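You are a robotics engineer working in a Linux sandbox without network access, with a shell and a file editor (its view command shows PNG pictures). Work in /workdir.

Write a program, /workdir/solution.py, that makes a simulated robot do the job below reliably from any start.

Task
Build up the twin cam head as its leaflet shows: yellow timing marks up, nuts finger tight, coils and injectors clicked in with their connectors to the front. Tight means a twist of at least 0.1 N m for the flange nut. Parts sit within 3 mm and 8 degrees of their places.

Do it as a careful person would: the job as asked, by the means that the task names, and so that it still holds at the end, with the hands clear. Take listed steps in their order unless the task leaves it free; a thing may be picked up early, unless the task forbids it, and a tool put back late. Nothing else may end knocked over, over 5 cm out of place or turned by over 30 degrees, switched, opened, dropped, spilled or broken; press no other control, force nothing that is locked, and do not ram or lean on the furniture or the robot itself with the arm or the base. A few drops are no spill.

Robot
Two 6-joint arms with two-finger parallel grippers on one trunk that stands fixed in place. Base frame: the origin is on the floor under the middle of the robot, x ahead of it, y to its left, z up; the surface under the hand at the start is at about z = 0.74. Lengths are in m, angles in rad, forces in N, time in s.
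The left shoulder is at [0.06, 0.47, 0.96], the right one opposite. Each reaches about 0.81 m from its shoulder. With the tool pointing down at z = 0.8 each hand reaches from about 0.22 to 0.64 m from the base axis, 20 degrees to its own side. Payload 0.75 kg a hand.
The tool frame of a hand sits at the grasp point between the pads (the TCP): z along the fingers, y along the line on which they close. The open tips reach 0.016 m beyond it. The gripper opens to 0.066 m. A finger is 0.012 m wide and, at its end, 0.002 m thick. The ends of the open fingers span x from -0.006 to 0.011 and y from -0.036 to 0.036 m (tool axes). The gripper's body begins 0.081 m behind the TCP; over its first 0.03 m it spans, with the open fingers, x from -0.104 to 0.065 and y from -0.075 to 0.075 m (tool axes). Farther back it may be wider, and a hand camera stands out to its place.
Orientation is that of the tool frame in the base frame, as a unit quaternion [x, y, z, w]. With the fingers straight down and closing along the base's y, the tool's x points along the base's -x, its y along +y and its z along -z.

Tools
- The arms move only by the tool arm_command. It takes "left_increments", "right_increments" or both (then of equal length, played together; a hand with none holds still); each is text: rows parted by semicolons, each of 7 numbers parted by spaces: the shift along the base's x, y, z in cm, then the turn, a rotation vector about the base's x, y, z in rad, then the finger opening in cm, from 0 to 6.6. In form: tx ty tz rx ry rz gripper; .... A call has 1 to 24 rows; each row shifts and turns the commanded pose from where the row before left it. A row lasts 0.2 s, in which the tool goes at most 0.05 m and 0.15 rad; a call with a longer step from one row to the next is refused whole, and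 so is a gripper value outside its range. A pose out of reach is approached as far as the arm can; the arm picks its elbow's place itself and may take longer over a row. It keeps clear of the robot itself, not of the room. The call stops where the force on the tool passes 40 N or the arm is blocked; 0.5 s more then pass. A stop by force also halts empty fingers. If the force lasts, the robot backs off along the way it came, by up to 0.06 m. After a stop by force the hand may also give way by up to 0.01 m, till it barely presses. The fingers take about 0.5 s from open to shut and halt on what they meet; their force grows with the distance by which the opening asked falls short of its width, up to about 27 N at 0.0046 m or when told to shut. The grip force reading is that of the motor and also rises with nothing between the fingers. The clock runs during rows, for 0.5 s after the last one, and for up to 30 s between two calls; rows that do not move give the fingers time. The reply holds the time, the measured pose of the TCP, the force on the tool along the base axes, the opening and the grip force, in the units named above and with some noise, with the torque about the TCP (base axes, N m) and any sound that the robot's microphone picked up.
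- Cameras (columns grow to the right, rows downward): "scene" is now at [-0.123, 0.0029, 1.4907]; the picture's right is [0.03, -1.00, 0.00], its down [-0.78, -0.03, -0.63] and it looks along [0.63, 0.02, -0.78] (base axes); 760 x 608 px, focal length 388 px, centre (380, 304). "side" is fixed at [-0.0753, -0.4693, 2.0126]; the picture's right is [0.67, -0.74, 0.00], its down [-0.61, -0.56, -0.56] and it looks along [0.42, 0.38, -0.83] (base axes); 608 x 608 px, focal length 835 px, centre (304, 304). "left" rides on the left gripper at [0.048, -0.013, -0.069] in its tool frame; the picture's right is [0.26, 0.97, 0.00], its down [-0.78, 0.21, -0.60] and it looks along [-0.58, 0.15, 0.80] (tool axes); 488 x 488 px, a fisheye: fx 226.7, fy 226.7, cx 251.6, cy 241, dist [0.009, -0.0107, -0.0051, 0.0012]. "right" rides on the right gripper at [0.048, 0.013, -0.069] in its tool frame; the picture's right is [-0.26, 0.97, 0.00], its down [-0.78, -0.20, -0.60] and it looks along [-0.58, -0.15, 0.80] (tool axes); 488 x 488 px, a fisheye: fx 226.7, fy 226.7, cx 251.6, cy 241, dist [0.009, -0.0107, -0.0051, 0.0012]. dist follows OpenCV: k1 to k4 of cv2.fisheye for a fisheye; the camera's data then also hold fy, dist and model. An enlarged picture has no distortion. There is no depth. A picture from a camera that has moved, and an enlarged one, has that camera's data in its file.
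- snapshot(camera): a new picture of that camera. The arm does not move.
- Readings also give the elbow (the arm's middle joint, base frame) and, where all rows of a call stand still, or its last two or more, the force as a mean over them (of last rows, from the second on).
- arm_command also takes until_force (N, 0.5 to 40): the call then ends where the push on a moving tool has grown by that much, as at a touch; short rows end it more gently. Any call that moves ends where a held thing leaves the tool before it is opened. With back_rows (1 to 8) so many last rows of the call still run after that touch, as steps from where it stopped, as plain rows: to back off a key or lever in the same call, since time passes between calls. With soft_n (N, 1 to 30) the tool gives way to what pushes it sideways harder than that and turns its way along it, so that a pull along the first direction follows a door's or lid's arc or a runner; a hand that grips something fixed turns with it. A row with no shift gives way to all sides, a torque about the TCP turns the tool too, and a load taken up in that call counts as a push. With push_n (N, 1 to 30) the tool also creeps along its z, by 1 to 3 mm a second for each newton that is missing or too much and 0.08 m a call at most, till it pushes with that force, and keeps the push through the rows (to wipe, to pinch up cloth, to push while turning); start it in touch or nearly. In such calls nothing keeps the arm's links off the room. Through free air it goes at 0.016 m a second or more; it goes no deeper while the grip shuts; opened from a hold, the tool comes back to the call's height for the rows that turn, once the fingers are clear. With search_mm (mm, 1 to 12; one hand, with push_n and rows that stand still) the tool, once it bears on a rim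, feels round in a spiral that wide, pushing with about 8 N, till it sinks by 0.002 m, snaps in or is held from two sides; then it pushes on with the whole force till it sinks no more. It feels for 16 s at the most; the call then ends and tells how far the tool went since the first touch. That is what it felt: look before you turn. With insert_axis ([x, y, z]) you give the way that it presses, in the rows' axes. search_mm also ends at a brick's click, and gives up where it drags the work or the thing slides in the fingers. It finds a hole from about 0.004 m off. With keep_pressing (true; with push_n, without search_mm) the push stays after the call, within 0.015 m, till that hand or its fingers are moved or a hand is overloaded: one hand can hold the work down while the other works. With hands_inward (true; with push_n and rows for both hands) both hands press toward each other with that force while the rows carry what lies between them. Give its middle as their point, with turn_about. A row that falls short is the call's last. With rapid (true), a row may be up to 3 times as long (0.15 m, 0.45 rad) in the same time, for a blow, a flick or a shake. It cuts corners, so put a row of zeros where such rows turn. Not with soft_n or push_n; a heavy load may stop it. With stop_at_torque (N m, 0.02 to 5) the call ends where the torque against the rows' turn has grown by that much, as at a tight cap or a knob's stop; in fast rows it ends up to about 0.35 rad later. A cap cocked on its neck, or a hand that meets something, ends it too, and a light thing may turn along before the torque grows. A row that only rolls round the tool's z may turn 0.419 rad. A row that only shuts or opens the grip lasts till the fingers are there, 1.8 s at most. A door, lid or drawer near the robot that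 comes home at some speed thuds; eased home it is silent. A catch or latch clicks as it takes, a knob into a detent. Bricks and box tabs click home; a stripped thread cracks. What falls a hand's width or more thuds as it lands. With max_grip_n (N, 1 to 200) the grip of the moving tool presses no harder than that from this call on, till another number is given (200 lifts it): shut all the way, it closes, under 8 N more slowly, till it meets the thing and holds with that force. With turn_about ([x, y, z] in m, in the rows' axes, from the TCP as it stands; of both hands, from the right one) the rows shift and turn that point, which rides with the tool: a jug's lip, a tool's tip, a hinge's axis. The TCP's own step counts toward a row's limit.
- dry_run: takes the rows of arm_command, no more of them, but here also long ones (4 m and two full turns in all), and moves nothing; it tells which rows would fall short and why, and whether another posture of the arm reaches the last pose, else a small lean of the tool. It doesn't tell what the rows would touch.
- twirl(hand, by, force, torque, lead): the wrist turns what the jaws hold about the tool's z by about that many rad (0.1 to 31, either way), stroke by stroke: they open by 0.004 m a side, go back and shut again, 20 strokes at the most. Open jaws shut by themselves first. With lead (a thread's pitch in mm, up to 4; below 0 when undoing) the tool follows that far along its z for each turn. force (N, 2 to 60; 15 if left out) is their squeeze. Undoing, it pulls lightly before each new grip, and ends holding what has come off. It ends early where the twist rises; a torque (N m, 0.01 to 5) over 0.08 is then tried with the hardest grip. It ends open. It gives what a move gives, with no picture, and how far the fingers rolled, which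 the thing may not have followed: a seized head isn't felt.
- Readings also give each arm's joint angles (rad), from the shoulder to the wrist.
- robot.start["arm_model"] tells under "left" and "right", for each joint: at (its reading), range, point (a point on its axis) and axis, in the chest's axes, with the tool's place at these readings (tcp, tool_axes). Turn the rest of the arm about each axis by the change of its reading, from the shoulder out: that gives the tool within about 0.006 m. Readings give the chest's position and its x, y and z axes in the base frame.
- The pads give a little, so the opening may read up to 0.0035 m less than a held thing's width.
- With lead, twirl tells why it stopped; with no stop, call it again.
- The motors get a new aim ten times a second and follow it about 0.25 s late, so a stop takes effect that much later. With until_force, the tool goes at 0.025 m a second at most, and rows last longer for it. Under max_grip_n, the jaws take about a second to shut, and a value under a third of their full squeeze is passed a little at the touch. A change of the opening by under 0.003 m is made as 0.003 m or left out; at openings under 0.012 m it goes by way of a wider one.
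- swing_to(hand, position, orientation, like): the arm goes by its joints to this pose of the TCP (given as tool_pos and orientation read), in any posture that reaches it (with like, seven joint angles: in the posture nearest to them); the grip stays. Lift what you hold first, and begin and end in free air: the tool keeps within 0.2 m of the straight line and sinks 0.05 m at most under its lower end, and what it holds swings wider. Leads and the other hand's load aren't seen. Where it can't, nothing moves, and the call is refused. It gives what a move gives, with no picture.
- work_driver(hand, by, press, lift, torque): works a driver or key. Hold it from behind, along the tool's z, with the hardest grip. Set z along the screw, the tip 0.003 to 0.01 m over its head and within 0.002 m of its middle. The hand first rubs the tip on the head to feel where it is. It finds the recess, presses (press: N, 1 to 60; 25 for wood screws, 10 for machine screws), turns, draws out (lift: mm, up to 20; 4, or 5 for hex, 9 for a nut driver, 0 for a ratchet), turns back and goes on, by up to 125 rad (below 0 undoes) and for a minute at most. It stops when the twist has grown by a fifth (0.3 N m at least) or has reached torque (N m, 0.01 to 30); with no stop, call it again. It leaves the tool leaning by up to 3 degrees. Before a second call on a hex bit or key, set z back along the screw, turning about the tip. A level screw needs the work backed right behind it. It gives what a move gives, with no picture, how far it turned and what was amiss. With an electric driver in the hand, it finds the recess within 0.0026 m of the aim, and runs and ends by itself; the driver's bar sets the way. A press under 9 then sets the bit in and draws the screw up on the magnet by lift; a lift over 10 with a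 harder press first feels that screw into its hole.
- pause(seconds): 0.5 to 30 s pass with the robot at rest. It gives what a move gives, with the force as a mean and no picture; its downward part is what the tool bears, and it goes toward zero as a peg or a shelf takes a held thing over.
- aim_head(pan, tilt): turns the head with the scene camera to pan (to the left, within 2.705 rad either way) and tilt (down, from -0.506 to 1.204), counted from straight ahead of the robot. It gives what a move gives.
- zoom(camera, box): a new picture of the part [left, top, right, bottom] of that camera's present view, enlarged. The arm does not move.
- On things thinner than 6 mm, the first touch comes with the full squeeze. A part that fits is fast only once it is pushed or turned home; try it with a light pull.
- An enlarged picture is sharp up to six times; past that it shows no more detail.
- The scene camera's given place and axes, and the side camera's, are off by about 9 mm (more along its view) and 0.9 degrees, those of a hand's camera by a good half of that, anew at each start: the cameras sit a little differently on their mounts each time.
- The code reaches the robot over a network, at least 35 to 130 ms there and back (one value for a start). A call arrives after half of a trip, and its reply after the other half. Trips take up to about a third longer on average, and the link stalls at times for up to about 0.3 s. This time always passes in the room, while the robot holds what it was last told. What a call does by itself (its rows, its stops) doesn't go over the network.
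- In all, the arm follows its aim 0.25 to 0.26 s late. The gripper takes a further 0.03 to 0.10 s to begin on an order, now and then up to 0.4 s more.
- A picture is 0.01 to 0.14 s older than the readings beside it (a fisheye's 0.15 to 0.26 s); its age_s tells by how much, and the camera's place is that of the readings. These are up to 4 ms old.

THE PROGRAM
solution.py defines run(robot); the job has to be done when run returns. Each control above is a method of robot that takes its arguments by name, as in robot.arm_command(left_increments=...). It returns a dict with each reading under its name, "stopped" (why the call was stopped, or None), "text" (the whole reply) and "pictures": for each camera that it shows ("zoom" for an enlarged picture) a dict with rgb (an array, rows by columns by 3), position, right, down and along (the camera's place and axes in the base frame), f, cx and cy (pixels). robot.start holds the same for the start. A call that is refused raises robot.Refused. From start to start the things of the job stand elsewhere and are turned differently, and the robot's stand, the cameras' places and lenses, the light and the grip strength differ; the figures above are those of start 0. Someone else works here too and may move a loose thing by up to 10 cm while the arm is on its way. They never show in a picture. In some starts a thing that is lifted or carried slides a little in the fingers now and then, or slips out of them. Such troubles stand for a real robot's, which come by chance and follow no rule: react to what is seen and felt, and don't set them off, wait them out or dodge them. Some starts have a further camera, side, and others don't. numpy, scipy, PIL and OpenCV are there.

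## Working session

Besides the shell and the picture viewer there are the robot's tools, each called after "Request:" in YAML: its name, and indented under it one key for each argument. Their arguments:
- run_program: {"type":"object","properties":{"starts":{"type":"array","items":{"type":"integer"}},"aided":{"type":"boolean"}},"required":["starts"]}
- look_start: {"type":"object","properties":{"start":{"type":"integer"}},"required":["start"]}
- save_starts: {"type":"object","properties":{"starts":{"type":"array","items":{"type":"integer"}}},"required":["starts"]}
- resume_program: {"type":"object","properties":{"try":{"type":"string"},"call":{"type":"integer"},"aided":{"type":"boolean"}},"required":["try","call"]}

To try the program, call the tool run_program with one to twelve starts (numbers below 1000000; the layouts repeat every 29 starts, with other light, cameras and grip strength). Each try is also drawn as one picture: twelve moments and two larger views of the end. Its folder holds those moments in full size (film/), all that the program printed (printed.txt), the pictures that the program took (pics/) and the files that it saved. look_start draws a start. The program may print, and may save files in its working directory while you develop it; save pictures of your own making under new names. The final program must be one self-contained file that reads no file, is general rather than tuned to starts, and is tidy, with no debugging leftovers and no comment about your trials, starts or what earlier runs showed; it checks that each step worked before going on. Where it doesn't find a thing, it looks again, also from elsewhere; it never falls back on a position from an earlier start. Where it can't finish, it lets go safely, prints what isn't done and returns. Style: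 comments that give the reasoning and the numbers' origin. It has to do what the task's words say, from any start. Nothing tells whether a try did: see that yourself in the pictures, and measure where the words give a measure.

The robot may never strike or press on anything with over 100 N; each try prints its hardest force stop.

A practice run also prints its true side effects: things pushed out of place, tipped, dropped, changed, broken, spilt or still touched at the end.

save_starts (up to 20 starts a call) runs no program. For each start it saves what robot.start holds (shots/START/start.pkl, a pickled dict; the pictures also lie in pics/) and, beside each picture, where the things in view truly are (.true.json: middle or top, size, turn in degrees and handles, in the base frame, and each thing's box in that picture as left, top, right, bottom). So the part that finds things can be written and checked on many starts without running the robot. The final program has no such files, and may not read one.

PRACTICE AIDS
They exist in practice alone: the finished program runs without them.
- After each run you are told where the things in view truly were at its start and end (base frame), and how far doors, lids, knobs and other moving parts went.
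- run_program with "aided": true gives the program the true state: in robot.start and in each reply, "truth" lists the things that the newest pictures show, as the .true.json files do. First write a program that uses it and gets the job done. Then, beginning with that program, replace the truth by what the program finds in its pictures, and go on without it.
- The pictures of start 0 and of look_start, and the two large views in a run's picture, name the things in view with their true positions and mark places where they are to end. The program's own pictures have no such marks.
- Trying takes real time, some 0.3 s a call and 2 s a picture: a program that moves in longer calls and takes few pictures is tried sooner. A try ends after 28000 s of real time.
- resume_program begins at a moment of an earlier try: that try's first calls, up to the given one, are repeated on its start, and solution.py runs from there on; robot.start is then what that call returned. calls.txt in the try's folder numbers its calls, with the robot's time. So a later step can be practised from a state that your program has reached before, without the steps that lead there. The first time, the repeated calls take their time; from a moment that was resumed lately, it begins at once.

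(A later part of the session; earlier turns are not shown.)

```bash
cd /workdir && cat src/i_cell.py
```

```text
# ---------------------------------------------------------------- handling

def backed(hand, by):
    """The hand drawn back from a grasp: upwards as far as the fingers' faces let it."""
    return shift(*by * unit(Z - hand[2, 1] * hand[:3, 1])) @ hand


class Cell:
    """The two arms, the scene camera and all that is known to stand on the bench."""

    def __init__(self, robot):
        self.robot = robot
        self.left, self.right = Arm(robot, "left"), Arm(robot, "right")
        self.scene = None
        self.things = []        # everything that a hand must keep clear of
        self.marks = []         # those of them whose places are sure enough to steer by

    def others(self, *parts):
        return [b for b in self.things if b not in parts and b.parent is None]

    def parts(self):
        return [b for b in self.things if isinstance(b, Part)]

    def mark(self, part, sure):
        self.marks = [b for b in self.marks if b is not part] + [part] * sure

    def park(self, *arms):
        """To the side, where the arm hides nothing of the kit and is out of the other's way."""
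        for arm in arms:
            side = 1 if arm is self.left else -1
            goal = pose((270, 30 + side * 590, 980), aim(0))
            if np.linalg.norm(difference(goal, arm.hand.T)[:3]) > 40:
                travel(arm, goal, self.others())

    # -- choosing poses

    def merit(self, arm, hand, opening, obstacles, rise=30):
        """1 for a pose that is easy to reach and has 4 mm of room, less for a worse one."""
        askew = abs(wrap(arm.kinematics.bearing(hand[:3, 3]) - azimuth_of(hand)))
        if askew > 140 * DEG:
            return -9.0
        least = min(ease(arm, shift(z=z) @ hand) for z in {0, rise})
        if least > 0:
            room = clearance(apply(hand, hand_points(arm, opening)), obstacles, 4) / 4
            least = least * room if room > 0 else room
        return least - 0.1 * askew * abs(least)

    def merit_at(self, arm, part, T, grasp, opening=None, rise=30):
        near = [b for b in self.others(part) if np.linalg.norm(b.T[:3, 3] - T[:3, 3]) < 330]
        return self.merit(arm, T @ grasp, opening or part.opening - 3, near + [Body("", T, part.shape)], rise)

    def best_turn(self, arm, part, T, grasp):
        """The best of the ways to have the part at T in this grasp, and its merit."""
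        merits = [self.merit_at(arm, part, T @ S, grasp) for S in part.turns]
        return T @ part.turns[np.argmax(merits)], max(merits)

    def best_grasp(self, arm, part, places, grasps):
        """The grasp that serves best at all these places of the part; earlier ones are preferred."""
        best, choice = -np.inf, None
        for k, grasp in enumerate(grasps):
            worst = np.inf
            for T in places:
                if worst > best:
                    worst = min(worst, self.best_turn(arm, part, T, grasp)[1] - 0.15 * k / len(grasps))
            if worst > best:
                best, choice = worst, grasp
        if grasps: log(' grasp', part.name, arm.side, 'merit %.2f' % best, 'tool', choice[:3, 2], choice[:3, 3])
        return choice, best

    def free_spot(self, arm, part):
        """A spot on the bench with room for the part: from the right hand about equally near both shoulders,
        from the left hand near its own, where it tilts the farthest either way."""
        middle = np.array((340, 0) if arm is self.right else (390, 340))
        spots = sorted(itertools.product(range(-60, 81, 20), range(-80, 81, 20)), key=np.linalg.norm)
        points, others = skin(Body("", part.on_bench(turn(part.stage_yaw * Z)), part.shape)), self.others(part)
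        return max(middle + spots, key=lambda spot: clearance(points + (*spot, 0), others, 45, bench=False))

    def resting(self, arm, part, grasp, spot, limit=np.inf):
        """How to put down a part in this grasp: as nearly upright as the hand can, or else on its side with its top
        away from the arm, whence it is the easiest to right.  Returns the degrees still amiss, and the pose."""
        keel, options = part.keel(grasp), []
        for lean, sign, off in itertools.product(part.leans, (1, -1), range(-180, 180, 20)):
            if part.waists and lean > 45:
                yaw, amiss = arm.kinematics.bearing(np.r_[spot, 0]) + np.pi * (sign < 0), lean + 0.3 * abs(off)
            else:
                yaw, amiss = part.stage_yaw + yaw_of(keel), lean + 0.45 * abs(wrap(off, 360 / len(part.turns)))
            if (lean or sign > 0) and amiss < limit:
                options.append((amiss, turn((yaw + off * DEG) * Z) @ turn(part.pitch * X) @ turn(sign * lean * DEG * Y) @ inv(keel)))
        best = (limit, None)
        for amiss, T in sorted(options, key=lambda option: option[0]):
            if amiss < best[0] and (T @ grasp)[2, 2] < -0.5:
                T = part.on_bench(T, spot)
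                merit = self.merit_at(arm, part, T, grasp, part.narrow * (lean_of(T) > 0.3))
                if merit > 0.08:
                    best = min(best, (amiss + 50 * max(0, 0.6 - merit), T), key=lambda option: option[0])
        return best

    def approach(self, arm, part, grasp, opening):
        """The least merit on the way into this grasp, at that opening."""
        least = 1.0
        for back in (0, 12, 28, 50):
            if least > 0:
                least = min(least, self.merit_at(arm, part, part.T, inv(part.T) @ backed(part.T @ grasp, back), opening - 1.5, 0))
        return least

    def righting_move(self, part):
        """The arm, the grasp and the opening that get a part the farthest towards where the left hand can take it.
        In a tight place that counts less than a safe grasp, and after a miss it tries one that is unlike that."""
        grasps = [g for g in part.righting_grasps() if (part.T @ g)[2, 2] < -0.55 and abs((part.T @ g)[2, 1]) < 0.72]
        best, options = (np.inf, None, None), []
        for arm, grasp in itertools.product((self.left, self.right), grasps):
            merit = self.approach(arm, part, grasp, part.narrow)
            if merit > 0.05:
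                risk = 150 * max(0, 0.55 - merit) + 30 * (part.T @ grasp)[2, 1] ** 2
                risk += sum(40 / (1 + np.sum((difference(part.T @ grasp, T) / np.repeat((20, 0.3), 3)) ** 2)) for T in part.tried)
                options.append((risk - 2 * np.clip(apply(inv(grasp), part.middle) @ -Z, 0, 3), arm, grasp))
        spots = {arm: self.free_spot(arm, part) for arm in (self.left, self.right)}
        for risk, arm, grasp in sorted(options, key=lambda option: option[0]):
            if risk < best[0]:
                amiss, T = self.resting(arm, part, grasp, spots[arm], best[0] - risk)
                if T is not None and np.linalg.norm(difference(T, part.T) / np.repeat((30, 0.3), 3)) > 1:
                    best = (risk + amiss, arm, grasp)
        _, arm, grasp = best
        if arm is None:
            raise Trouble(f"no hand can get at the {part.name}")
        log(' righting', part.name, arm.side, '%.0f' % best[0], len(grasps), len(options), 'merit %.2f' % self.approach(arm, part, grasp, part.narrow), 'tool', (part.T @ grasp)[:3, 2], 'closing', (part.T @ grasp)[:3, 1], 'at', grasp[:3, 3], 'lean %.0f' % (lean_of(part.T) / DEG))
        return arm, grasp, max((part.opening, part.narrow), key=lambda opening: self.approach(arm, part, grasp, opening))

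    # -- looking

    def look(self, arm, part, doubts):
        """Find the hand and the part anew in the hand's pictures.  Returns how well the part shows."""
        marks = [b for b in self.marks if b is not part]
        wide = arm.snapshot()
        sighted = sight(arm, marks, wide)
        span = 2 * wide.f * (part.reach + 22) / np.linalg.norm(part.centre - arm.camera.world[:3, 3])
        views = [wide] + ([arm.zoom(wide, wide.project(part.centre), span)] if span < 300 else [])
        obstacles, believed, hand = arm.fingers + self.others(), part.T, arm.hand.T
        doubts = as_covariance(doubts)
        if not sighted and part is not arm.held:        # then the part takes up the hand's error too
            doubts = doubts + level_doubts(part.T, 2, 0)
        tie, doubts = likeliest(views[-1], part, doubts, obstacles)
        free = {part: doubts} | ({arm.hand: arm.calibration.doubt(arm.q) * 4} if sighted else {})
        fit = Fit(views, marks * bool(sighted) + [part], free, obstacles, (2, 1.5, 1, 1), {part: tie})
        show(fit, part.name)
        quality = fit.quality([part], views[-1])
        log('  look', part.name, 'marks', sighted and round(fit.quality(marks), 2), 'part %.2f %.2f' % (quality, fit.quality([part])), six(to_six(inv(believed) @ part.T)), 'hand', six(difference(arm.hand.T, hand)))
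        if quality < 0.35:
            part.T = believed
        if sighted:
            arm.seen(fit.covariance[arm.hand])
        return quality

    def spot(self, part):
        """Check with the scene camera that the part is about where it was, and make its place exact."""
        view, believed, others = self.scene.view(part.centre, part.reach + 60), part.T, self.others(part)
        doubts = level_doubts(part.T, 3, max(part.lying[5], 0.02) * (part.lying[5] > 0.001), 0.3)
        doubts += as_covariance((0, 0, 0, *part.lying[3:5], 0))
        cast_about([view], [part], part, doubts, others, blurs=(6, 3, 2), tries=1500)
        fit = Fit([view], [part], {part: doubts}, others, (4, 2.5, 1.5, 1, 1), {part: believed})
        show(fit, 'spot_' + part.name)
        log('  spot', part.name, '%.2f' % fit.quality(), six(difference(part.T, believed)))
        if fit.quality() < part.plain:
            part.T = believed
        return fit.quality() >= part.plain

    def find(self, wanted):
        """Make sure of a part's place, and of those of the other waiting parts wherever the picture has changed."""
        self.park(self.left, self.right)
        overview, waiting = self.scene.overview(), [part for part in self.parts() if not part.placed]
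        changes = {before: Change(before, overview) for before in {part.before for part in waiting}}
        for part in waiting:
            share = np.mean(changes[part.before].at(skin(part)) > 12)
            if share > 0.1: log('   changed', part.name, part.centre, '%.2f' % share)
            if share > 0.4 or (part is wanted and part not in self.marks):
                part.fallen = part.fallen or part.misses > 0 or not self.spot(part)
            if not part.fallen and np.linalg.norm(part.centre - part.origin) < 4:
                part.before = overview
        dump_case(self, wanted, overview)     # DEV
        for part in sorted(waiting, key=lambda part: -part.reach):
            if part.fallen:
                self.search(part, changes[part.before])
        if wanted.fallen:
            raise Trouble(f"the {wanted.name} is nowhere to be seen")

    def sites(self, part, change, others):
        """Points near which the part may be, and how near.  They lie on the lines of sight along which something has
        changed, wherever these pass just over a surface, and lastly below where the part was last seen."""
        def surfaces(line):
            line = line[(gaps(line, others) < 16) & (gaps(line, others) > 0)]
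            while len(line):
                yield line[0]
                line = line[line[:, 2] > line[0, 2] + part.rise + 12]

        last, eye, heights = part.centre, self.scene.camera.T[:3, 3], BENCH + np.arange(14, 160, 4)
        found = [(130, last, 20)]
        for pixel, half in change.patches():
            line = draw_to(change.view.on_level(pixel, BENCH), eye, heights)
            emptied = np.linalg.norm(draw_to(line[0], eye, part.origin[2]) - part.origin) < half
            for k, point in enumerate(surfaces(line[~hidden(line, eye, others)])):
                if self.allowed(point) and half < 250:
                    unlikely = np.linalg.norm((point - last)[:2]) + 100 * (emptied + k + (half < 0.5 * part.reach))
                    found.append((unlikely, point, abs(half - 0.7 * part.reach) + 15))
        found = [site[1:] for site in sorted(found, key=lambda site: site[0])[:6]]
        below = np.array([(*last[:2], z) for z in heights])
        return found + [(point, 120) for point in surfaces(below) if point[2] > BENCH + 40][:1] + [(below[0], 140)]

    def views_of(self, middle, reach, others):
        """The scene camera's view of all within that reach of a point, and two from a hand, from other sides."""
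        def worth(hand):
            eye = apply(hand, arm.camera.T[:3, 3])
            apart = min(np.linalg.norm(unit(eye - middle) - unit(view.camera.T[:3, 3] - middle)) for view in views)
            return min(apart, 0.8) - np.mean(hidden(ring, eye, others))

        def keep(view):
            view.camera = Body("camera", view.camera.world)
            views.append(view)

        self.park(self.left, self.right)
        views, arm, far = [], self.left if middle[1] > 0 else self.right, np.clip(2.2 * reach, 200, 320)
        keep(self.scene.view(middle, reach + 30))
        ring = np.vstack([polygon(middle, radius, 8) for radius in (0.2 * reach, 0.5 * reach)])
        # The point is to show a little beyond the fingertips, where the open fingers hide the least.
        back = shift(*far * np.array((0.2, 0, -1)) - arm.camera.T[:3, 3])
        hands = [pose(middle, aim(arm.kinematics.bearing(middle) + turned * DEG, tilt * DEG)) @ back
                 for turned in range(-100, 101, 20) for tilt in (-25, -10, 5, 15, 25, 35, 45)]
        hands = [T for T in hands if self.merit(arm, T, 66, others, 0) > 0.25 and clearance(apply(T, hand_points(arm, 66)), others) > 15]
        for _ in range(2 * bool(hands)):
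            arm.opening = 66
            travel(arm, max(hands, key=worth), others)
            wide = arm.snapshot()
            if fit := sight(arm, self.marks, wide):
                arm.seen(fit.covariance[arm.hand])
            span = 2 * wide.f * (reach + 10) / far
            keep(arm.zoom(wide, wide.project(middle), span) if span < 235 else wide)        # a wider zoom shows less than the fisheye
        return views

    def search(self, part, change):
        """Look for a part that has fallen or is not where it was."""
        self.mark(part, False)
        others = self.others(*[b for b in self.parts() if b.fallen])
        best = last = Trial(0, 0, part.T)
        for middle, loose in self.sites(part, change, others):
            views, part.T = self.views_of(middle, loose + part.reach, others), last.T
            dump_site(self, part, views, middle, loose)     # DEV
            if len(views) > 1:
                trial = recognise(views, part, middle, loose, others)
                part.T = trial.T; show(Fit(views, [part], {}, others, (1,)), 'find_' + part.name)     # DEV
                log('   site', middle, '%.0f' % loose, '-> %.2f' % trial.quality, part.centre, 'lean %.0f' % (lean_of(part.T) / DEG))
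                best = max(best, trial, key=lambda trial: trial.quality)
            if best.quality > part.plain + 0.05:
                break
        part.fallen = best.quality < part.plain - 0.1
        part.T = last.T if part.fallen else best.T
        part.settle(others)
        log('  not found' if part.fallen else '  FOUND', part.name, '%.2f' % best.quality, part.askew, part.centre, 'z', part.T[:3, 2], truth_of(self, part))

    # -- picking and placing

    def pick(self, arm, part, grasp, opening):
        """Take the part in this grasp and lift it clear, unless a close look shows that it lies otherwise."""
        self.mark(part, False)
        arm.opening, planned = opening, part.T @ grasp
        part.tried += (planned,)
        travel(arm, backed(planned, 28), self.others())
        if self.look(arm, part, part.doubts()) < 0.4 and not part.misses:       # after a miss, three views have just shown it
            raise Trouble(f"the {part.name} is not where it was")
        goal = part.T @ grasp
        if np.linalg.norm(difference(goal, planned) / np.repeat((8, 8 * DEG), 3)) > 1:
            part.tried = part.tried[:-1]
            return
        arm.go(backed(goal, 14), pace=8)
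        arm.sink(np.zeros(3), goal[:3, 3], 1.3, back=unit(backed(goal, 1)[:3, 3] - goal[:3, 3]), tries=7)
        log('  at', six(difference(arm.hand.T, goal)))
        if np.linalg.norm(difference(arm.hand.T, goal)[:3]) > max(3.5, part.widths[0] / 5 * (not part.ready)):
            self.let_go(arm, opening)
            raise Trouble(f"the fingers do not get to the {part.name}")
        arm.grip(0)
        log('  grip %.1f' % arm.width, six(difference(arm.hand.T, goal)), arm.reply[arm.side + '_grip_force'])
        if not min(part.widths) - 3.5 < arm.width < max(part.widths) + 1.5:     # the pads give up to 3.5 mm
            self.let_go(arm, opening)
            raise Trouble(f"the fingers missed the {part.name}")
        part.home, part.misses, part.tried = part.T, 0, ()
        part.attach(arm.hand)
        part.T[1, 3] -= apply(part.T, grasp[:3, 3])[1]      # the fingers centre what they hold
        arm.held = part
        if part.weight:
            arm.bear(part.weight)
        arm.go(shift(z=25) @ arm.hand.T, pace=8, free=False)
        log('  lifted', six(difference(arm.hand.T, goal)), arm.force, 't', arm.reply['t'], 'call', self.robot.n)

    def let_go(self, arm, opening, lengthwise=False):
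        """Open the fingers and draw them back: upwards, or along their length where something overhangs them."""
        part, arm.held = arm.held, None
        if part:
            if part.weight:
                arm.bear(0)
            part.attach(None)
        arm.grip(opening)
        arm.go(within_reach(arm, arm.hand.T @ shift(z=-55) if lengthwise else backed(arm.hand.T, 28)), pace=10)

    def set_down(self, arm, T):
        """Lower the held part to that pose on the bench, till it bears."""
        part = arm.held
        travel(arm, shift(z=14) @ T @ inv(part.T), self.others())
        self.look(arm, part, part.gripped)
        arm.go(shift(z=10) @ T @ inv(part.T), pace=8)
        stalls = 0
        for _ in range(9):
            height = part.world[2, 3] - T[2, 3]
            arm.slide(part.T[:3, 3], (0, 0, -np.clip(height - 3, 3, 6)), upright=1, free=False)
            log('   lower', six(difference(part.world, T)), arm.force[2])
            stalls = stalls + 1 if part.world[2, 3] - T[2, 3] > height - 0.8 else 0
            if stalls > (height > 4):       # higher up, one stall may be the joints' friction
                break
        if part.world[2, 3] - T[2, 3] > 9:      # the lowest thing, a nut, is 13 mm high
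            self.things.append(Body("something", pose((*part.centre[:2], BENCH)), lump_shape()))
            raise Trouble(f"something is in the way of the {part.name}")

    def put_down(self, arm):
        """Put what the hand holds on the bench, as nearly upright as it can."""
        part = arm.held
        if part.weight > 3:     # the shoulder can lift that much only nearer to itself
            arm.go(shift(x=min(0, 480 - part.centre[0]), z=10) @ arm.hand.T, pace=10)
        amiss, T = self.resting(arm, part, inv(part.T), self.free_spot(arm, part))
        if T is None:
            raise Trouble(f"there is no way to put the {part.name} down")
        log(' put down', part.name, '%.0f' % amiss, T[:3, 3], 'lean %.0f' % (lean_of(T) / DEG), 'tool', (T @ inv(part.T))[:3, 2])
        self.set_down(arm, T)
        T = pose((*part.world[:2, 3], T[2, 3]), T[:3, :3])
        self.let_go(arm, part.narrow if lean_of(T) > 0.3 else part.opening, lengthwise=bool(part.length))
        part.T, part.askew, part.fallen = T, False, lean_of(T) > 8 * DEG or bool(part.length)      # a tall one may topple

    def take(self, part, places, grasps):
        """Get the part into the left hand, in a grasp that will also do at those places.  Where it can't, the
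        right hand fetches the part, or a hand puts it down in a better way."""
        enough = min(self.best_grasp(self.left, part, places, grasps)[1], 0.45) - 0.25     # some seats are tight in any grasp
        for moves in range(8):
            if part is self.left.held:
                return
            grasp, merit = self.best_grasp(self.left, part, [part.T, *places], grasps)
            if merit > enough and self.best_grasp(self.left, part, [part.T], grasps)[1] > (0.1 if moves or not part.fetch else 0.6):
                part.T = self.best_turn(self.left, part, part.T, grasp)[0]
                self.park(self.right)
                part.ready = True
                self.pick(self.left, part, grasp, part.opening)
                continue
            spot = part.on_bench(turn(part.stage_yaw * Z) @ turn(part.pitch * X), self.free_spot(self.right, part))
            arm, (grasp, merit) = self.right, self.best_grasp(self.right, part, [part.T, spot], part.fetch)
            if merit > 0:
                part.T, opening = self.best_turn(arm, part, part.T, grasp)[0], part.opening
            else:
                arm, grasp, opening = self.righting_move(part)
            self.park(self.right if arm is self.left else self.left)
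            part.ready = False
            self.pick(arm, part, grasp, opening)
            if arm.held:
                self.put_down(arm)
                self.find(part)
        raise Trouble(f"no hand can get at the {part.name}")

    def enter(self, arm, points, rims, depth, within):
        """Lower these points of the held part through these rims, that deep.  A part that stops
        short is lifted out again: pushing on would only skid it or wedge it."""
        local = apply(arm.held.T, points)
        arm.sink(local, rims, within, above=1.8)
        misses = np.reshape(rims - apply(arm.hand.T, local), (-1, 3))
        log('   poised', -misses.ravel())
        if misses[:, 2].max() < -6 or np.linalg.norm(misses[:, :2].mean(0)) > 2:
            return False
        stuck = 0
        for _ in range(9):
            before = misses[:, 2].mean()
            if before > depth:
                return True
            if stuck > 2 or (stuck and before < 0.5):
                break
            if stuck:       # caught in the mouth, on an edge
                arm.press(local.reshape(-1, 3).mean(0), 2 + stuck, 1.5 * stuck)
            else:
                misses[:, :2] *= 0.6
                misses[:, 2] = -min(max(4, 3.5 - before), max(depth + 2 - before, 3))
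                arm.slide(local, misses, free=False)
            misses = np.reshape(rims - apply(arm.hand.T, local), (-1, 3))
            log('   press' if stuck else '   down', -misses.ravel(), arm.force[2])
            stuck = stuck + 1 if misses[:, 2].mean() < before + 0.7 else 0
        return misses[:, 2].mean() > depth

    def put_in(self, arm, mouth, points, depth, doubts, within=0.7):
        """Bring the held part to the pose where these points of it meet their rims, and on by that depth."""
        part, outwards = arm.held, unit((mouth[:3, 3] - arm.kinematics.shoulder) * (1, 1, 0))
        travel(arm, shift(z=14) @ mouth @ inv(part.T), self.others())
        # A touch at the rim skids outwards, which leads in only from the near side.  That is also the
        # direction in which the camera is the least sure, so further tries spread along it.
        for beyond in (-0.25, 0.2, -0.7, 0.6):
            self.look(arm, part, doubts)
            for height in (10, 8, 6):       # the shifts that follow leave the turn as it is
                arm.go(shift(z=height) @ mouth @ inv(part.T), pace=8)
                log('  go miss', six(difference(part.world, shift(z=height) @ mouth)))
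                if np.linalg.norm(difference(part.world, mouth)[3:]) < 0.6 * DEG:
                    break
            done = self.enter(arm, points, apply(mouth, points) + beyond * outwards, depth, within)
            log('  ENTER', done, six(difference(part.world, mouth)), 'call', self.robot.n)
            if done:
                return
            arm.go(shift(z=14) @ mouth @ inv(part.T), pace=5, free=False)
        raise Trouble(f"the {part.name} does not go in")

    def push_down(self, arm, part, forces):
        """Press on the part's top with the shut fingertips."""
        bearing = arm.kinematics.bearing(part.top) / DEG
        goal = max((hold(part.top, tilt, bearing + turned) for turned in (0, -20, 20) for tilt in (32, 40, 24)),
                   key=lambda T: min(self.merit(arm, shift(z=4) @ T, 0, self.others()), 0.8))
        arm.opening = 0
        travel(arm, shift(z=10) @ goal, self.others())
        arm.sink(np.zeros(3), goal[:3, 3], 1.0, above=2)
        for _ in range(3):
            before = arm.hand.T[2, 3]
            arm.slide(np.zeros(3), (0, 0, -2.5), free=False)
            if before - arm.hand.T[2, 3] < 1:
                break
        arm.snap_in(4 * X, forces)
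        arm.go(within_reach(arm, backed(arm.hand.T, 30)), pace=8, free=False)
        arm.grip(36)

    def inspect(self, arm, part, T, doubts):
        """How far off that pose the part shows: from where the hand is, and then from other sides."""
        for turned in (None, 0, 30, -30, 10):
            part.T = T
            if turned is not None:
                azimuth = arm.kinematics.bearing(part.centre) + turned * DEG
                sights = [pose(part.top, aim(azimuth, tilt * DEG)) @ shift(z=-back) for back in (30, 50) for tilt in (35, 45, 25, 55)]
                arm.opening = 36
                travel(arm, max(sights, key=lambda T: min(self.merit(arm, T, 44, self.others(), 0), 0.6)), self.others())
            if np.linalg.norm(arm.hand.T[:3, 3] - part.top) < 80 and self.look(arm, part, doubts) > 0.4:
                yield difference(part.T, T)

    def check_seated(self, arm, part, seat, doubts, proud=2.2):
        """Look that the part lies in its seat; from then on it serves as a mark.  One that has caught
        on the way down is given a push, and failing that it has to be picked up again."""
        pushed = False
        for miss in self.inspect(arm, part, seat, doubts):
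            log('  SEATED?', part.name, six(miss))
            if np.linalg.norm(miss[:2]) < 2 and -3 < miss[2] < proud and np.linalg.norm(miss[3:]) < 6 * DEG:
                part.T = seat
                return self.mark(part, True)
            if not pushed and np.linalg.norm(miss[:2]) < 2.5:
                self.push_down(arm, part, (4, 7))
                pushed = True
        part.placed = False
        raise Trouble(f"the {part.name} is not in its seat")
```

```bash
cd /workdir && cat src/j_job.py src/z_run.py
```

```text
# ---------------------------------------------------------------- the job

class Job(Cell):
    """The leaflet's steps.  The head is within the left arm's reach only, so the right one fetches."""

    def allowed(self, point):
        """Whether a part may be taken from there.  The kit lies round the head; farther off stands other
        work, with nuts of its own."""
        return NEAREST < point[0] < FARTHEST and (not self.things or np.linalg.norm((point - self.head.T[:3, 3])[:2]) < 660)

    def survey(self):
        """Find the kit with the scene camera; if something is missing, look again from another angle
        and with another guess at the camera's height."""
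        self.park(self.left, self.right)
        for setting in ((0, 0.85, 0), (0.15, 0.75, 25), (-0.15, 0.95, -25), (0, 0.9, 0)):
            self.scene = Scene(self.robot, *setting)
            try:
                return self.find_kit(self.scene.tiles())
            except Trouble as trouble:
                log(trouble)
                missing = trouble
        raise missing

    def find_kit(self, tiles):
        views, self.things = [view for view, _ in tiles], []
        self.head, tray, stand, cradle = fixtures = [
            Body(name, np.eye(4), shape()) for name, shape in
            (("head", head_shape), ("tray", tray_shape), ("stand", stand_shape), ("cradle", cradle_shape))]
        self.tappets = [Tappet(shift(x, y, 2.8), tray) for x in (28, -28) for y in (-78, -26, 26, 78)]
        self.injectors = [Injector(shift(0, y, 66.4), stand) for y in (82, 36)]
        self.coils = [Coil(shift(0, y, 109.2), stand) for y in (-18, -78)]
        self.camshafts = [Camshaft(shift(x, 0, 33.4), cradle) for x in (-32, 32)]
        stock = self.tappets + self.injectors + self.coils + self.camshafts
        for k, fixture in enumerate(fixtures):
            bodies = [fixture] + [part for part in stock if part.parent is fixture]
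            plans = [Plan(view, middle, 360, 2) for view, middle in tiles]
            if not any(locate(plans, bodies, rests, self.things, self.allowed, 3, up=3 if k else 10) > 0.62
                       for rests in np.array_split(standing(3), 15)):
                raise Trouble(f"the {fixture.name} is nowhere to be seen")
            self.things += bodies
            q = self.scene.level(views, fixtures[:k + 1], self.things)
            log('level', fixture.name, '%.2f' % q, six(to_six(fixture.T)))
        for part in stock:
            part.attach(None)
        Fit(views, stock, {part: part.lying for part in stock}, self.things, (3, 2, 1.5, 1))
        self.marks = list(self.things)
        self.bridges, self.nuts = [Bridge(), Bridge()], [Nut() for _ in STUDS]
        for parts, step, yaws in ((self.bridges, 3, standing(3, 180)), (self.nuts, 1.2, standing(15, 60))):
            plans = [Plan(view, middle, 330, step) for view, middle in tiles]
            for part in parts:
                if locate(plans, [part], yaws, self.things, self.allowed) < part.plain - 0.05:
                    raise Trouble(f"a {part.name} is nowhere to be seen")
                log('found', part.name, six(to_six(shift(595, 125, 740) @ inv(self.head.T) @ part.T)))
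                self.things.append(part)
        for shaft in self.camshafts:
            red, _, blue = views[1].colours(views[1].project(shaft.T[:3, 3] + 8 * Z))
            shaft.side = 1 if red > blue else -1       # blue goes to the inlet's side, red to the exhaust's
            log('band', red, blue)
        for parts in (self.camshafts, self.bridges, self.nuts):     # the near ones lie in the way of the far ones
            parts.sort(key=lambda part: part.centre[0])
        overview = self.scene.overview()
        for part in self.parts():
            part.origin, part.before = part.centre, overview

    def calibrate(self):
        """Teach each arm where its hand truly is, from its camera's views of the kit."""
        head = self.head.T[:3, 3]
        sights = {self.left: ((-145, 205, 190, -20, 15), (-65, 95, 190, -30, 35), (5, 25, 190, -45, 45)),
                  self.right: ((-75, -225, 190, 45, 35), (-55, -375, 160, 15, 25), (-215, -165, 130, 35, 38))}
        for arm, poses in sights.items():
            if find_camera_mount(arm).quality() < 0.7:
                raise Trouble(f"the {arm.side} camera does not show the fingers")
            arm.opening, good = 36, 0
            for *offset, azimuth, tilt in poses * 2:
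                arm.go(pose(head + offset, aim(azimuth * DEG, tilt * DEG)))
                before = arm.hand.T
                fit = sight(arm, self.marks, arm.snapshot())
                log('sight', fit and round(fit.quality(), 2), six(difference(arm.hand.T, before)))
                if fit:
                    arm.seen(fit.covariance[arm.hand])
                    good += 1
                if good == 3:
                    break
            else:
                raise Trouble(f"the {arm.side} camera does not show the kit")
            self.park(arm)

    # -- the steps

    def fit_tappet(self, tappet, seat):
        """It is let go when 10 mm deep, and slides down the rest of its 13 mm."""
        arm = self.left
        if not tappet.placed:
            self.take(tappet, [shift(z=2) @ seat], tappet.fit)
            seat = shift(z=-2) @ self.best_turn(arm, tappet, shift(z=2) @ seat, inv(tappet.T))[0]
            self.put_in(arm, shift(z=13) @ seat, np.zeros(3), 9.5, tappet.gripped)
            tappet.placed = True
            self.let_go(arm, 35)
            arm.go(within_reach(arm, shift(z=20) @ arm.hand.T), pace=10)
        self.check_seated(arm, tappet, seat, (0.3, 0.3, 3, 0.02, 0.02, 0.001))

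    def fit_camshaft(self, shaft, seat):
        arm = self.left
        if not shaft.placed:
            self.take(shaft, [seat], shaft.fit)
            self.lay_in(shaft, seat)
            shaft.placed = True
            self.let_go(arm, 33)
        self.check_seated(arm, shaft, seat, (1, 1, 2, 0.01, 0.05, 0.01))
        self.park(arm)
        if not shaft.agrees(self.scene.view(apply(seat, 122 * Y), 80)):     # its tail fits either way up
            shaft.T, shaft.placed = seat @ turn(np.pi * Y), False
            raise Trouble("the camshaft's timing mark is not up")

    def lay_in(self, shaft, seat):
        """Its flat tail meets its slot 14.5 mm above the saddles, with 2 mm of play, and 7 mm above them
        its thrust collars have as much between the bearing walls.  It is lined up before each."""
        arm, ends = self.left, np.array([(0, -115, 0), (0, 95, 0)])

        def lower(heights, highest, within):
            for height in heights:
                arm.go(shift(z=height) @ seat @ inv(shaft.T), pace=4, free=height > 16)
                log('   lower', height, six(difference(shaft.world, seat)), arm.force)
                misses = apply(shaft.world, ends) - apply(seat, ends)
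                if misses[:, 2].max() < highest and np.abs(misses[:, :2]).max() < within:
                    break
            return misses[:, 2].max() < highest

        travel(arm, shift(z=42) @ seat @ inv(shaft.T), self.others())
        for _ in range(5):
            self.look(arm, shaft, shaft.gripped)
            lower((32, 25, 22, 19, 20, 19), 23, 1.2)
            if lower((10, 9, 8), 12.5, 1.0) and lower((1, -1), 3, 2):
                return
            arm.go(shift(z=30) @ seat @ inv(shaft.T), pace=4, free=False)
        raise Trouble("the camshaft does not go in")

    def fit_bridge(self, bridge, seat):
        arm, rise = self.left, STUD_TIP - SADDLE
        if not bridge.placed:
            self.take(bridge, [seat], bridge.fit)
            seat = self.best_turn(arm, bridge, seat, inv(bridge.T))[0]
            self.put_in(arm, shift(z=rise) @ seat, np.array([(-70, 0, 0), (70, 0, 0)]), rise - 2, bridge.gripped)
            bridge.placed = True
            self.let_go(arm, 28)
        self.check_seated(arm, bridge, seat, (1, 1, 2, 0.01, 0.02, 0.01))

    def plan_strokes(self, nut, seat):
        """The fingers' tilt, and the longest swing round the stud that the arm then manages with ease.
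        Closing fingers turn a nut on by the 15 degrees that bring its flats in line, so a swing of 45
        degrees takes it from flat to flat."""
        arm, plans = self.left, []
        near = [b for b in self.others(nut) if np.linalg.norm(b.T[:3, 3] - seat[:3, 3]) < 200]
        for swing, tilt in itertools.product((45, 105), range(20, 57, 2)):
            hands = [shift(z=z) @ seat @ turn(a * swing * DEG * Z) @ nut_grasp(tilt) for a, z in ((-0.5, 0), (0, 8), (0.5, 8))]
            least = min(ease(arm, T) for T in hands)
            if least > 0:
                room = min(clearance(apply(T, hand_points(arm, 28)), near, 3) for T in hands)
                plans.append((min(least, 0.7) + swing / 400 * (least > 0.45) - (room < 1.5) - tilt / 2000, tilt, swing * DEG))
        if not plans:
            raise Trouble("a stud is out of reach")
        log(' strokes', max(plans)[:2], max(plans)[2] / DEG)
        return max(plans)[1:]

    def fit_nut(self, nut, started):
        arm, foot = self.left, started[:3, 3] - NUT_TRAVEL * Z
        seat = pose(foot, rot(arm.kinematics.bearing(foot) * Z))
        tilt, swing = self.plan_strokes(nut, seat)
        if nut.placed:
            nut.placed = next(self.inspect(arm, nut, nut.T, (0.3, 0.3, 2.5, 0.003, 0.003, 0.25)), None) is not None
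            if not nut.placed:
                raise Trouble("the nut is not on its stud")
            nut.T = pose(foot + np.clip(nut.T[2, 3] - foot[2], 0, NUT_TRAVEL) * Z, nut.T[:3, :3])
            start = shift(z=nut.T[2, 3] - foot[2]) @ seat @ turn(swing / 2 * Z) @ nut_grasp(tilt)
            arm.opening = 28
            travel(arm, within_reach(arm, backed(start, 20)), self.others())
            arm.go(backed(start, 8), pace=6)
            arm.sink(np.zeros(3), start[:3, 3], 1.3, back=unit(backed(start, 1)[:3, 3] - start[:3, 3]), tries=5)
        else:
            self.take(nut, [], [nut_grasp(min(tilt, 54))])
            self.start_nut(nut, seat)
        try:
            self.run_down(nut, seat, nut_grasp(tilt), swing)
        finally:
            self.let_go(arm, 28)

    def start_nut(self, nut, seat):
        """Its chamfer takes the stud's tip 2 mm deep, before the threads meet."""
        arm, started = self.left, shift(z=NUT_TRAVEL) @ seat
        self.put_in(arm, shift(z=2) @ started, np.zeros(3), 1.0, nut.gripped, within=0.6)
        arm.slide(nut.T[:3, 3], (0, 0, -2), free=False)
        self.look(arm, nut, nut.gripped)
        miss = difference(nut.world, started)
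        log('  ON?', six(miss))
        if not -0.9 < miss[2] < 1.3 or np.linalg.norm(miss[:2]) > 2.5:
            arm.go(shift(z=14) @ arm.hand.T, pace=5, free=False)
            raise Trouble("the nut is not on its stud")
        nut.attach(None)
        arm.held, nut.placed, nut.T = None, True, started

    def run_down(self, nut, seat, grasp, swing):
        """Turn the nut, stroke by stroke, till it is down and stays put while the fingers are dragged
        round its corners.  That takes about 0.2 N m, and forces them apart by up to 2 mm."""
        arm, foot, middle = self.left, seat[:3, 3], yaw_of(seat)
        height, unseen, seen, stuck, last, bias = nut.T[2, 3] - foot[2], 0.0, None, 0, False, np.zeros(3)
        for count in range(90):
            # The last strokes end at two angles in turn: a nut that follows them can't look unmoved.
            last = last or height < 0.5
            angle = wrap(azimuth_of(arm.hand.T) - middle) + swing / 2 - 14 * DEG * (last and count % 2)
            while angle > 5 * DEG and ease(arm, about(foot, -angle) @ arm.hand.T) < -0.2:
                angle -= 3 * DEG
            arm.orbit(arm.hand.T, foot, -angle, PITCH * angle / (2 * np.pi), free=False, opening=0, push=np.r_[-Z, 0, 0, 0])
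            if not NUT_FLATS - 3.5 < arm.width < NUT_FLATS + 3:     # it measures 15 mm across its corners
                raise Trouble("the fingers missed the nut")
            forced, drop, yaw = arm.width > NUT_FLATS, PITCH * (angle + 15 * DEG) / (2 * np.pi), azimuth_of(arm.hand.T)
            height, unseen = max(height - drop, 0), unseen + drop
            nut.T = pose(foot + height * Z, rot(yaw * Z))
            log('  stroke %.0f w %.1f h %.1f' % (angle / DEG, arm.width, height), 't', arm.reply['t'], end=' ')
            if height < 1.0:
                swing = 45 * DEG
            goal = shift(z=height) @ seat @ turn(swing / 2 * Z) @ grasp
            back = wrap(middle - azimuth_of(arm.hand.T)) + swing / 2
            arm.orbit(about(foot, -back) @ shift(*bias) @ goal, foot, back, opening=28)
            bias = np.clip(bias - 0.4 * (arm.hand.T - goal)[:3, 3], -2, 2)
            log('back', (arm.hand.T - goal)[:3, 3])
            if unseen > PITCH or forced or last:
                unseen = 0.0
                if self.look(arm, nut, (0.3, 0.3, 0.7, 0.003, 0.003, 0.25)) < 0.35:
                    raise Trouble("the nut is not on its stud")
                height = max(height + np.clip(nut.T[2, 3] - foot[2] - 0.3 - height, -0.7, 0.7), 0)     # it looks 0.3 mm too high
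                last = (last or forced) and height < 1.2
                unmoved = last and seen is not None and abs(wrap(yaw_of(nut.T) - seen, 60 * DEG)) < 5 * DEG
                stuck, seen = (stuck + 1) * unmoved, yaw_of(nut.T)
                log('   height %.2f seen %.2f yaw %.0f' % (height, nut.T[2, 3] - foot[2], seen / DEG), stuck, nut_truth(self, arm, foot))
                goal = shift(z=height) @ seat @ turn(swing / 2 * Z) @ grasp
                if stuck == 2:
                    log('  TIGHT')
                    return
            for _ in range(3):
                if np.linalg.norm((goal - arm.hand.T)[:3, 3]) > 1.8:
                    arm.slide(np.zeros(3), (goal - arm.hand.T)[:3, 3], upright=1)
            if np.linalg.norm((goal - arm.hand.T)[:3, 3]) > 5:
                raise Trouble("the fingers do not get to the nut")
        raise Trouble("the nut does not get tight")

    def click_in(self, part, seat):
        """Push an injector or a coil down its bore till it is heard to snap in: first while holding it, and
        since it slides through the pads at about 20 N, then on its top."""
        arm, mouth, doubts = self.left, shift(z=part.depth) @ seat, (0.5, 0.5, 3, 0.01, 0.01, 0.05)
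        if not part.placed:
            self.take(part, [mouth, seat], part.fit)
            # Its dark tip shows well against the bench, but not against the bore.
            travel(arm, shift(-105, 155, 67 + part.length) @ self.head.T @ inv(part.T), self.others())
            self.look(arm, part, part.gripped)
            self.put_in(arm, mouth, -part.length * Z, min(part.depth - 4, 19), (0.3, 0.1, 0.3, 0.002, 0.002, 0.005), within=0.5)
            part.placed, arm.heard = True, ""
            for short in (14, 3, -1):
                if part.world[2, 3] > seat[2, 3] + short + 1:
                    arm.go(shift(z=short) @ seat @ inv(part.T), pace=6, free=False)
                    log('   deeper', six(difference(part.world, seat)), arm.force)
            arm.snap_in(apply(part.T, -40 * Z), (8, 13, 17, 20))
            self.let_go(arm, part.opening - 2)
        self.check_seated(arm, part, seat, doubts, proud=6)
        if "snap" not in arm.heard:
            self.push_down(arm, part, (5, 10, 15, 19, 22, 25, 27, 29, 29))
            self.check_seated(arm, part, seat, doubts)
        if "snap" not in arm.heard:
            raise Trouble(f"the {part.name} did not click")
        arm.heard = ""

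    # -- the whole

    def steps(self):
        """What is to be done with which part, and where on the head, in the leaflet's order."""
        steps = [(self.fit_tappet, part, (*bore, DECK - 13)) for part, bore in zip(self.tappets, BORES)]
        steps += [(self.fit_camshaft, part, (45 * part.side, 0, SADDLE)) for part in self.camshafts]
        steps += [(self.fit_bridge, part, (0, y, SADDLE)) for part, y in zip(self.bridges, (-95, 95))]
        steps += [(self.fit_nut, part, (*stud, SADDLE + BRIDGE_HEIGHT + NUT_TRAVEL)) for part, stud in zip(self.nuts, STUDS)]
        for parts, places, rim in ((self.injectors, PORTS, BOSS_TOP), (self.coils, WELLS, WELL_TOP)):
            steps += [(self.click_in, part, (*place, rim + part.length - part.depth)) for part, place in zip(parts, places)]
        return [(step, part, self.head.T @ shift(*place)) for step, part, place in steps]

    def do(self, step, part, seat):
        """Try a step again and again, each time from what is then to be seen."""
        for attempt in range(14):
            log('=====', step.__name__, apply(inv(self.head.T), seat[:3, 3]).round(), 'attempt', attempt, 't', max(self.left.reply['t'], self.right.reply['t']), 'call', self.robot.n)
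            try:
                self.free_hands(keep=part if attempt % 2 and part.ready else None)
                if not part.placed and part is not self.left.held:
                    self.find(part)
                return step(part, seat)
            except (Trouble, self.robot.Refused) as trouble:
                log('TROUBLE', trouble, truth_of(self, part))
                report(f"Setback: {trouble}.")
                if part.fallen and np.linalg.norm((part.centre - apply(seat, part.middle))[:2]) < 12:
                    part.T, part.placed, part.fallen = seat, True, False        # it may have dropped into its seat
                elif not (part.fallen or part.placed or part.parent):
                    part.misses += 1
        raise Trouble(f"the {part.name} could not be fitted")

    def free_hands(self, keep=None):
        """Let go of what is in its seat and put down the rest; the left hand may keep one part."""
        for arm in (self.left, self.right):
            if arm.held and arm.held.placed:
                self.let_go(arm, arm.held.opening - 2)
            elif arm.held and not (arm.held is keep and arm is self.left):
                arm.go(within_reach(arm, shift(z=20) @ arm.hand.T), pace=6, free=False)
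                self.put_down(arm)

    def leave(self):
        """End with the hands empty and clear.  What can't be put down properly is lowered onto whatever is below."""
        for action in (self.free_hands, self.lower_and_release, lambda: self.park(self.left, self.right)):
            try:
                action()
            except (Trouble, self.robot.Refused) as trouble:
                print(f"Setback: {trouble}.")

    def lower_and_release(self):
        for arm in (self.left, self.right):
            if arm.held:
                for _ in range(40):
                    before = arm.hand.T[2, 3]
                    if not arm.slide(np.zeros(3), (0, 0, -6), upright=1, free=False) or before - arm.hand.T[2, 3] < 1:
                        break
                self.let_go(arm, arm.held.opening)


def run(robot):
    job, todo = Job(robot), None
    try:
        job.survey()
        job.calibrate()
        todo = job.steps()
        while todo:
            job.do(*todo[0])
            todo.pop(0)
    except (Trouble, robot.Refused) as trouble:
        print(f"Stopped: {trouble}.")
    job.leave()
    if todo == []:
        print("The head is built.")
    else:
        print("Not done:", ", ".join(part.name for _, part, _ in todo) if todo else "all of the job")
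```

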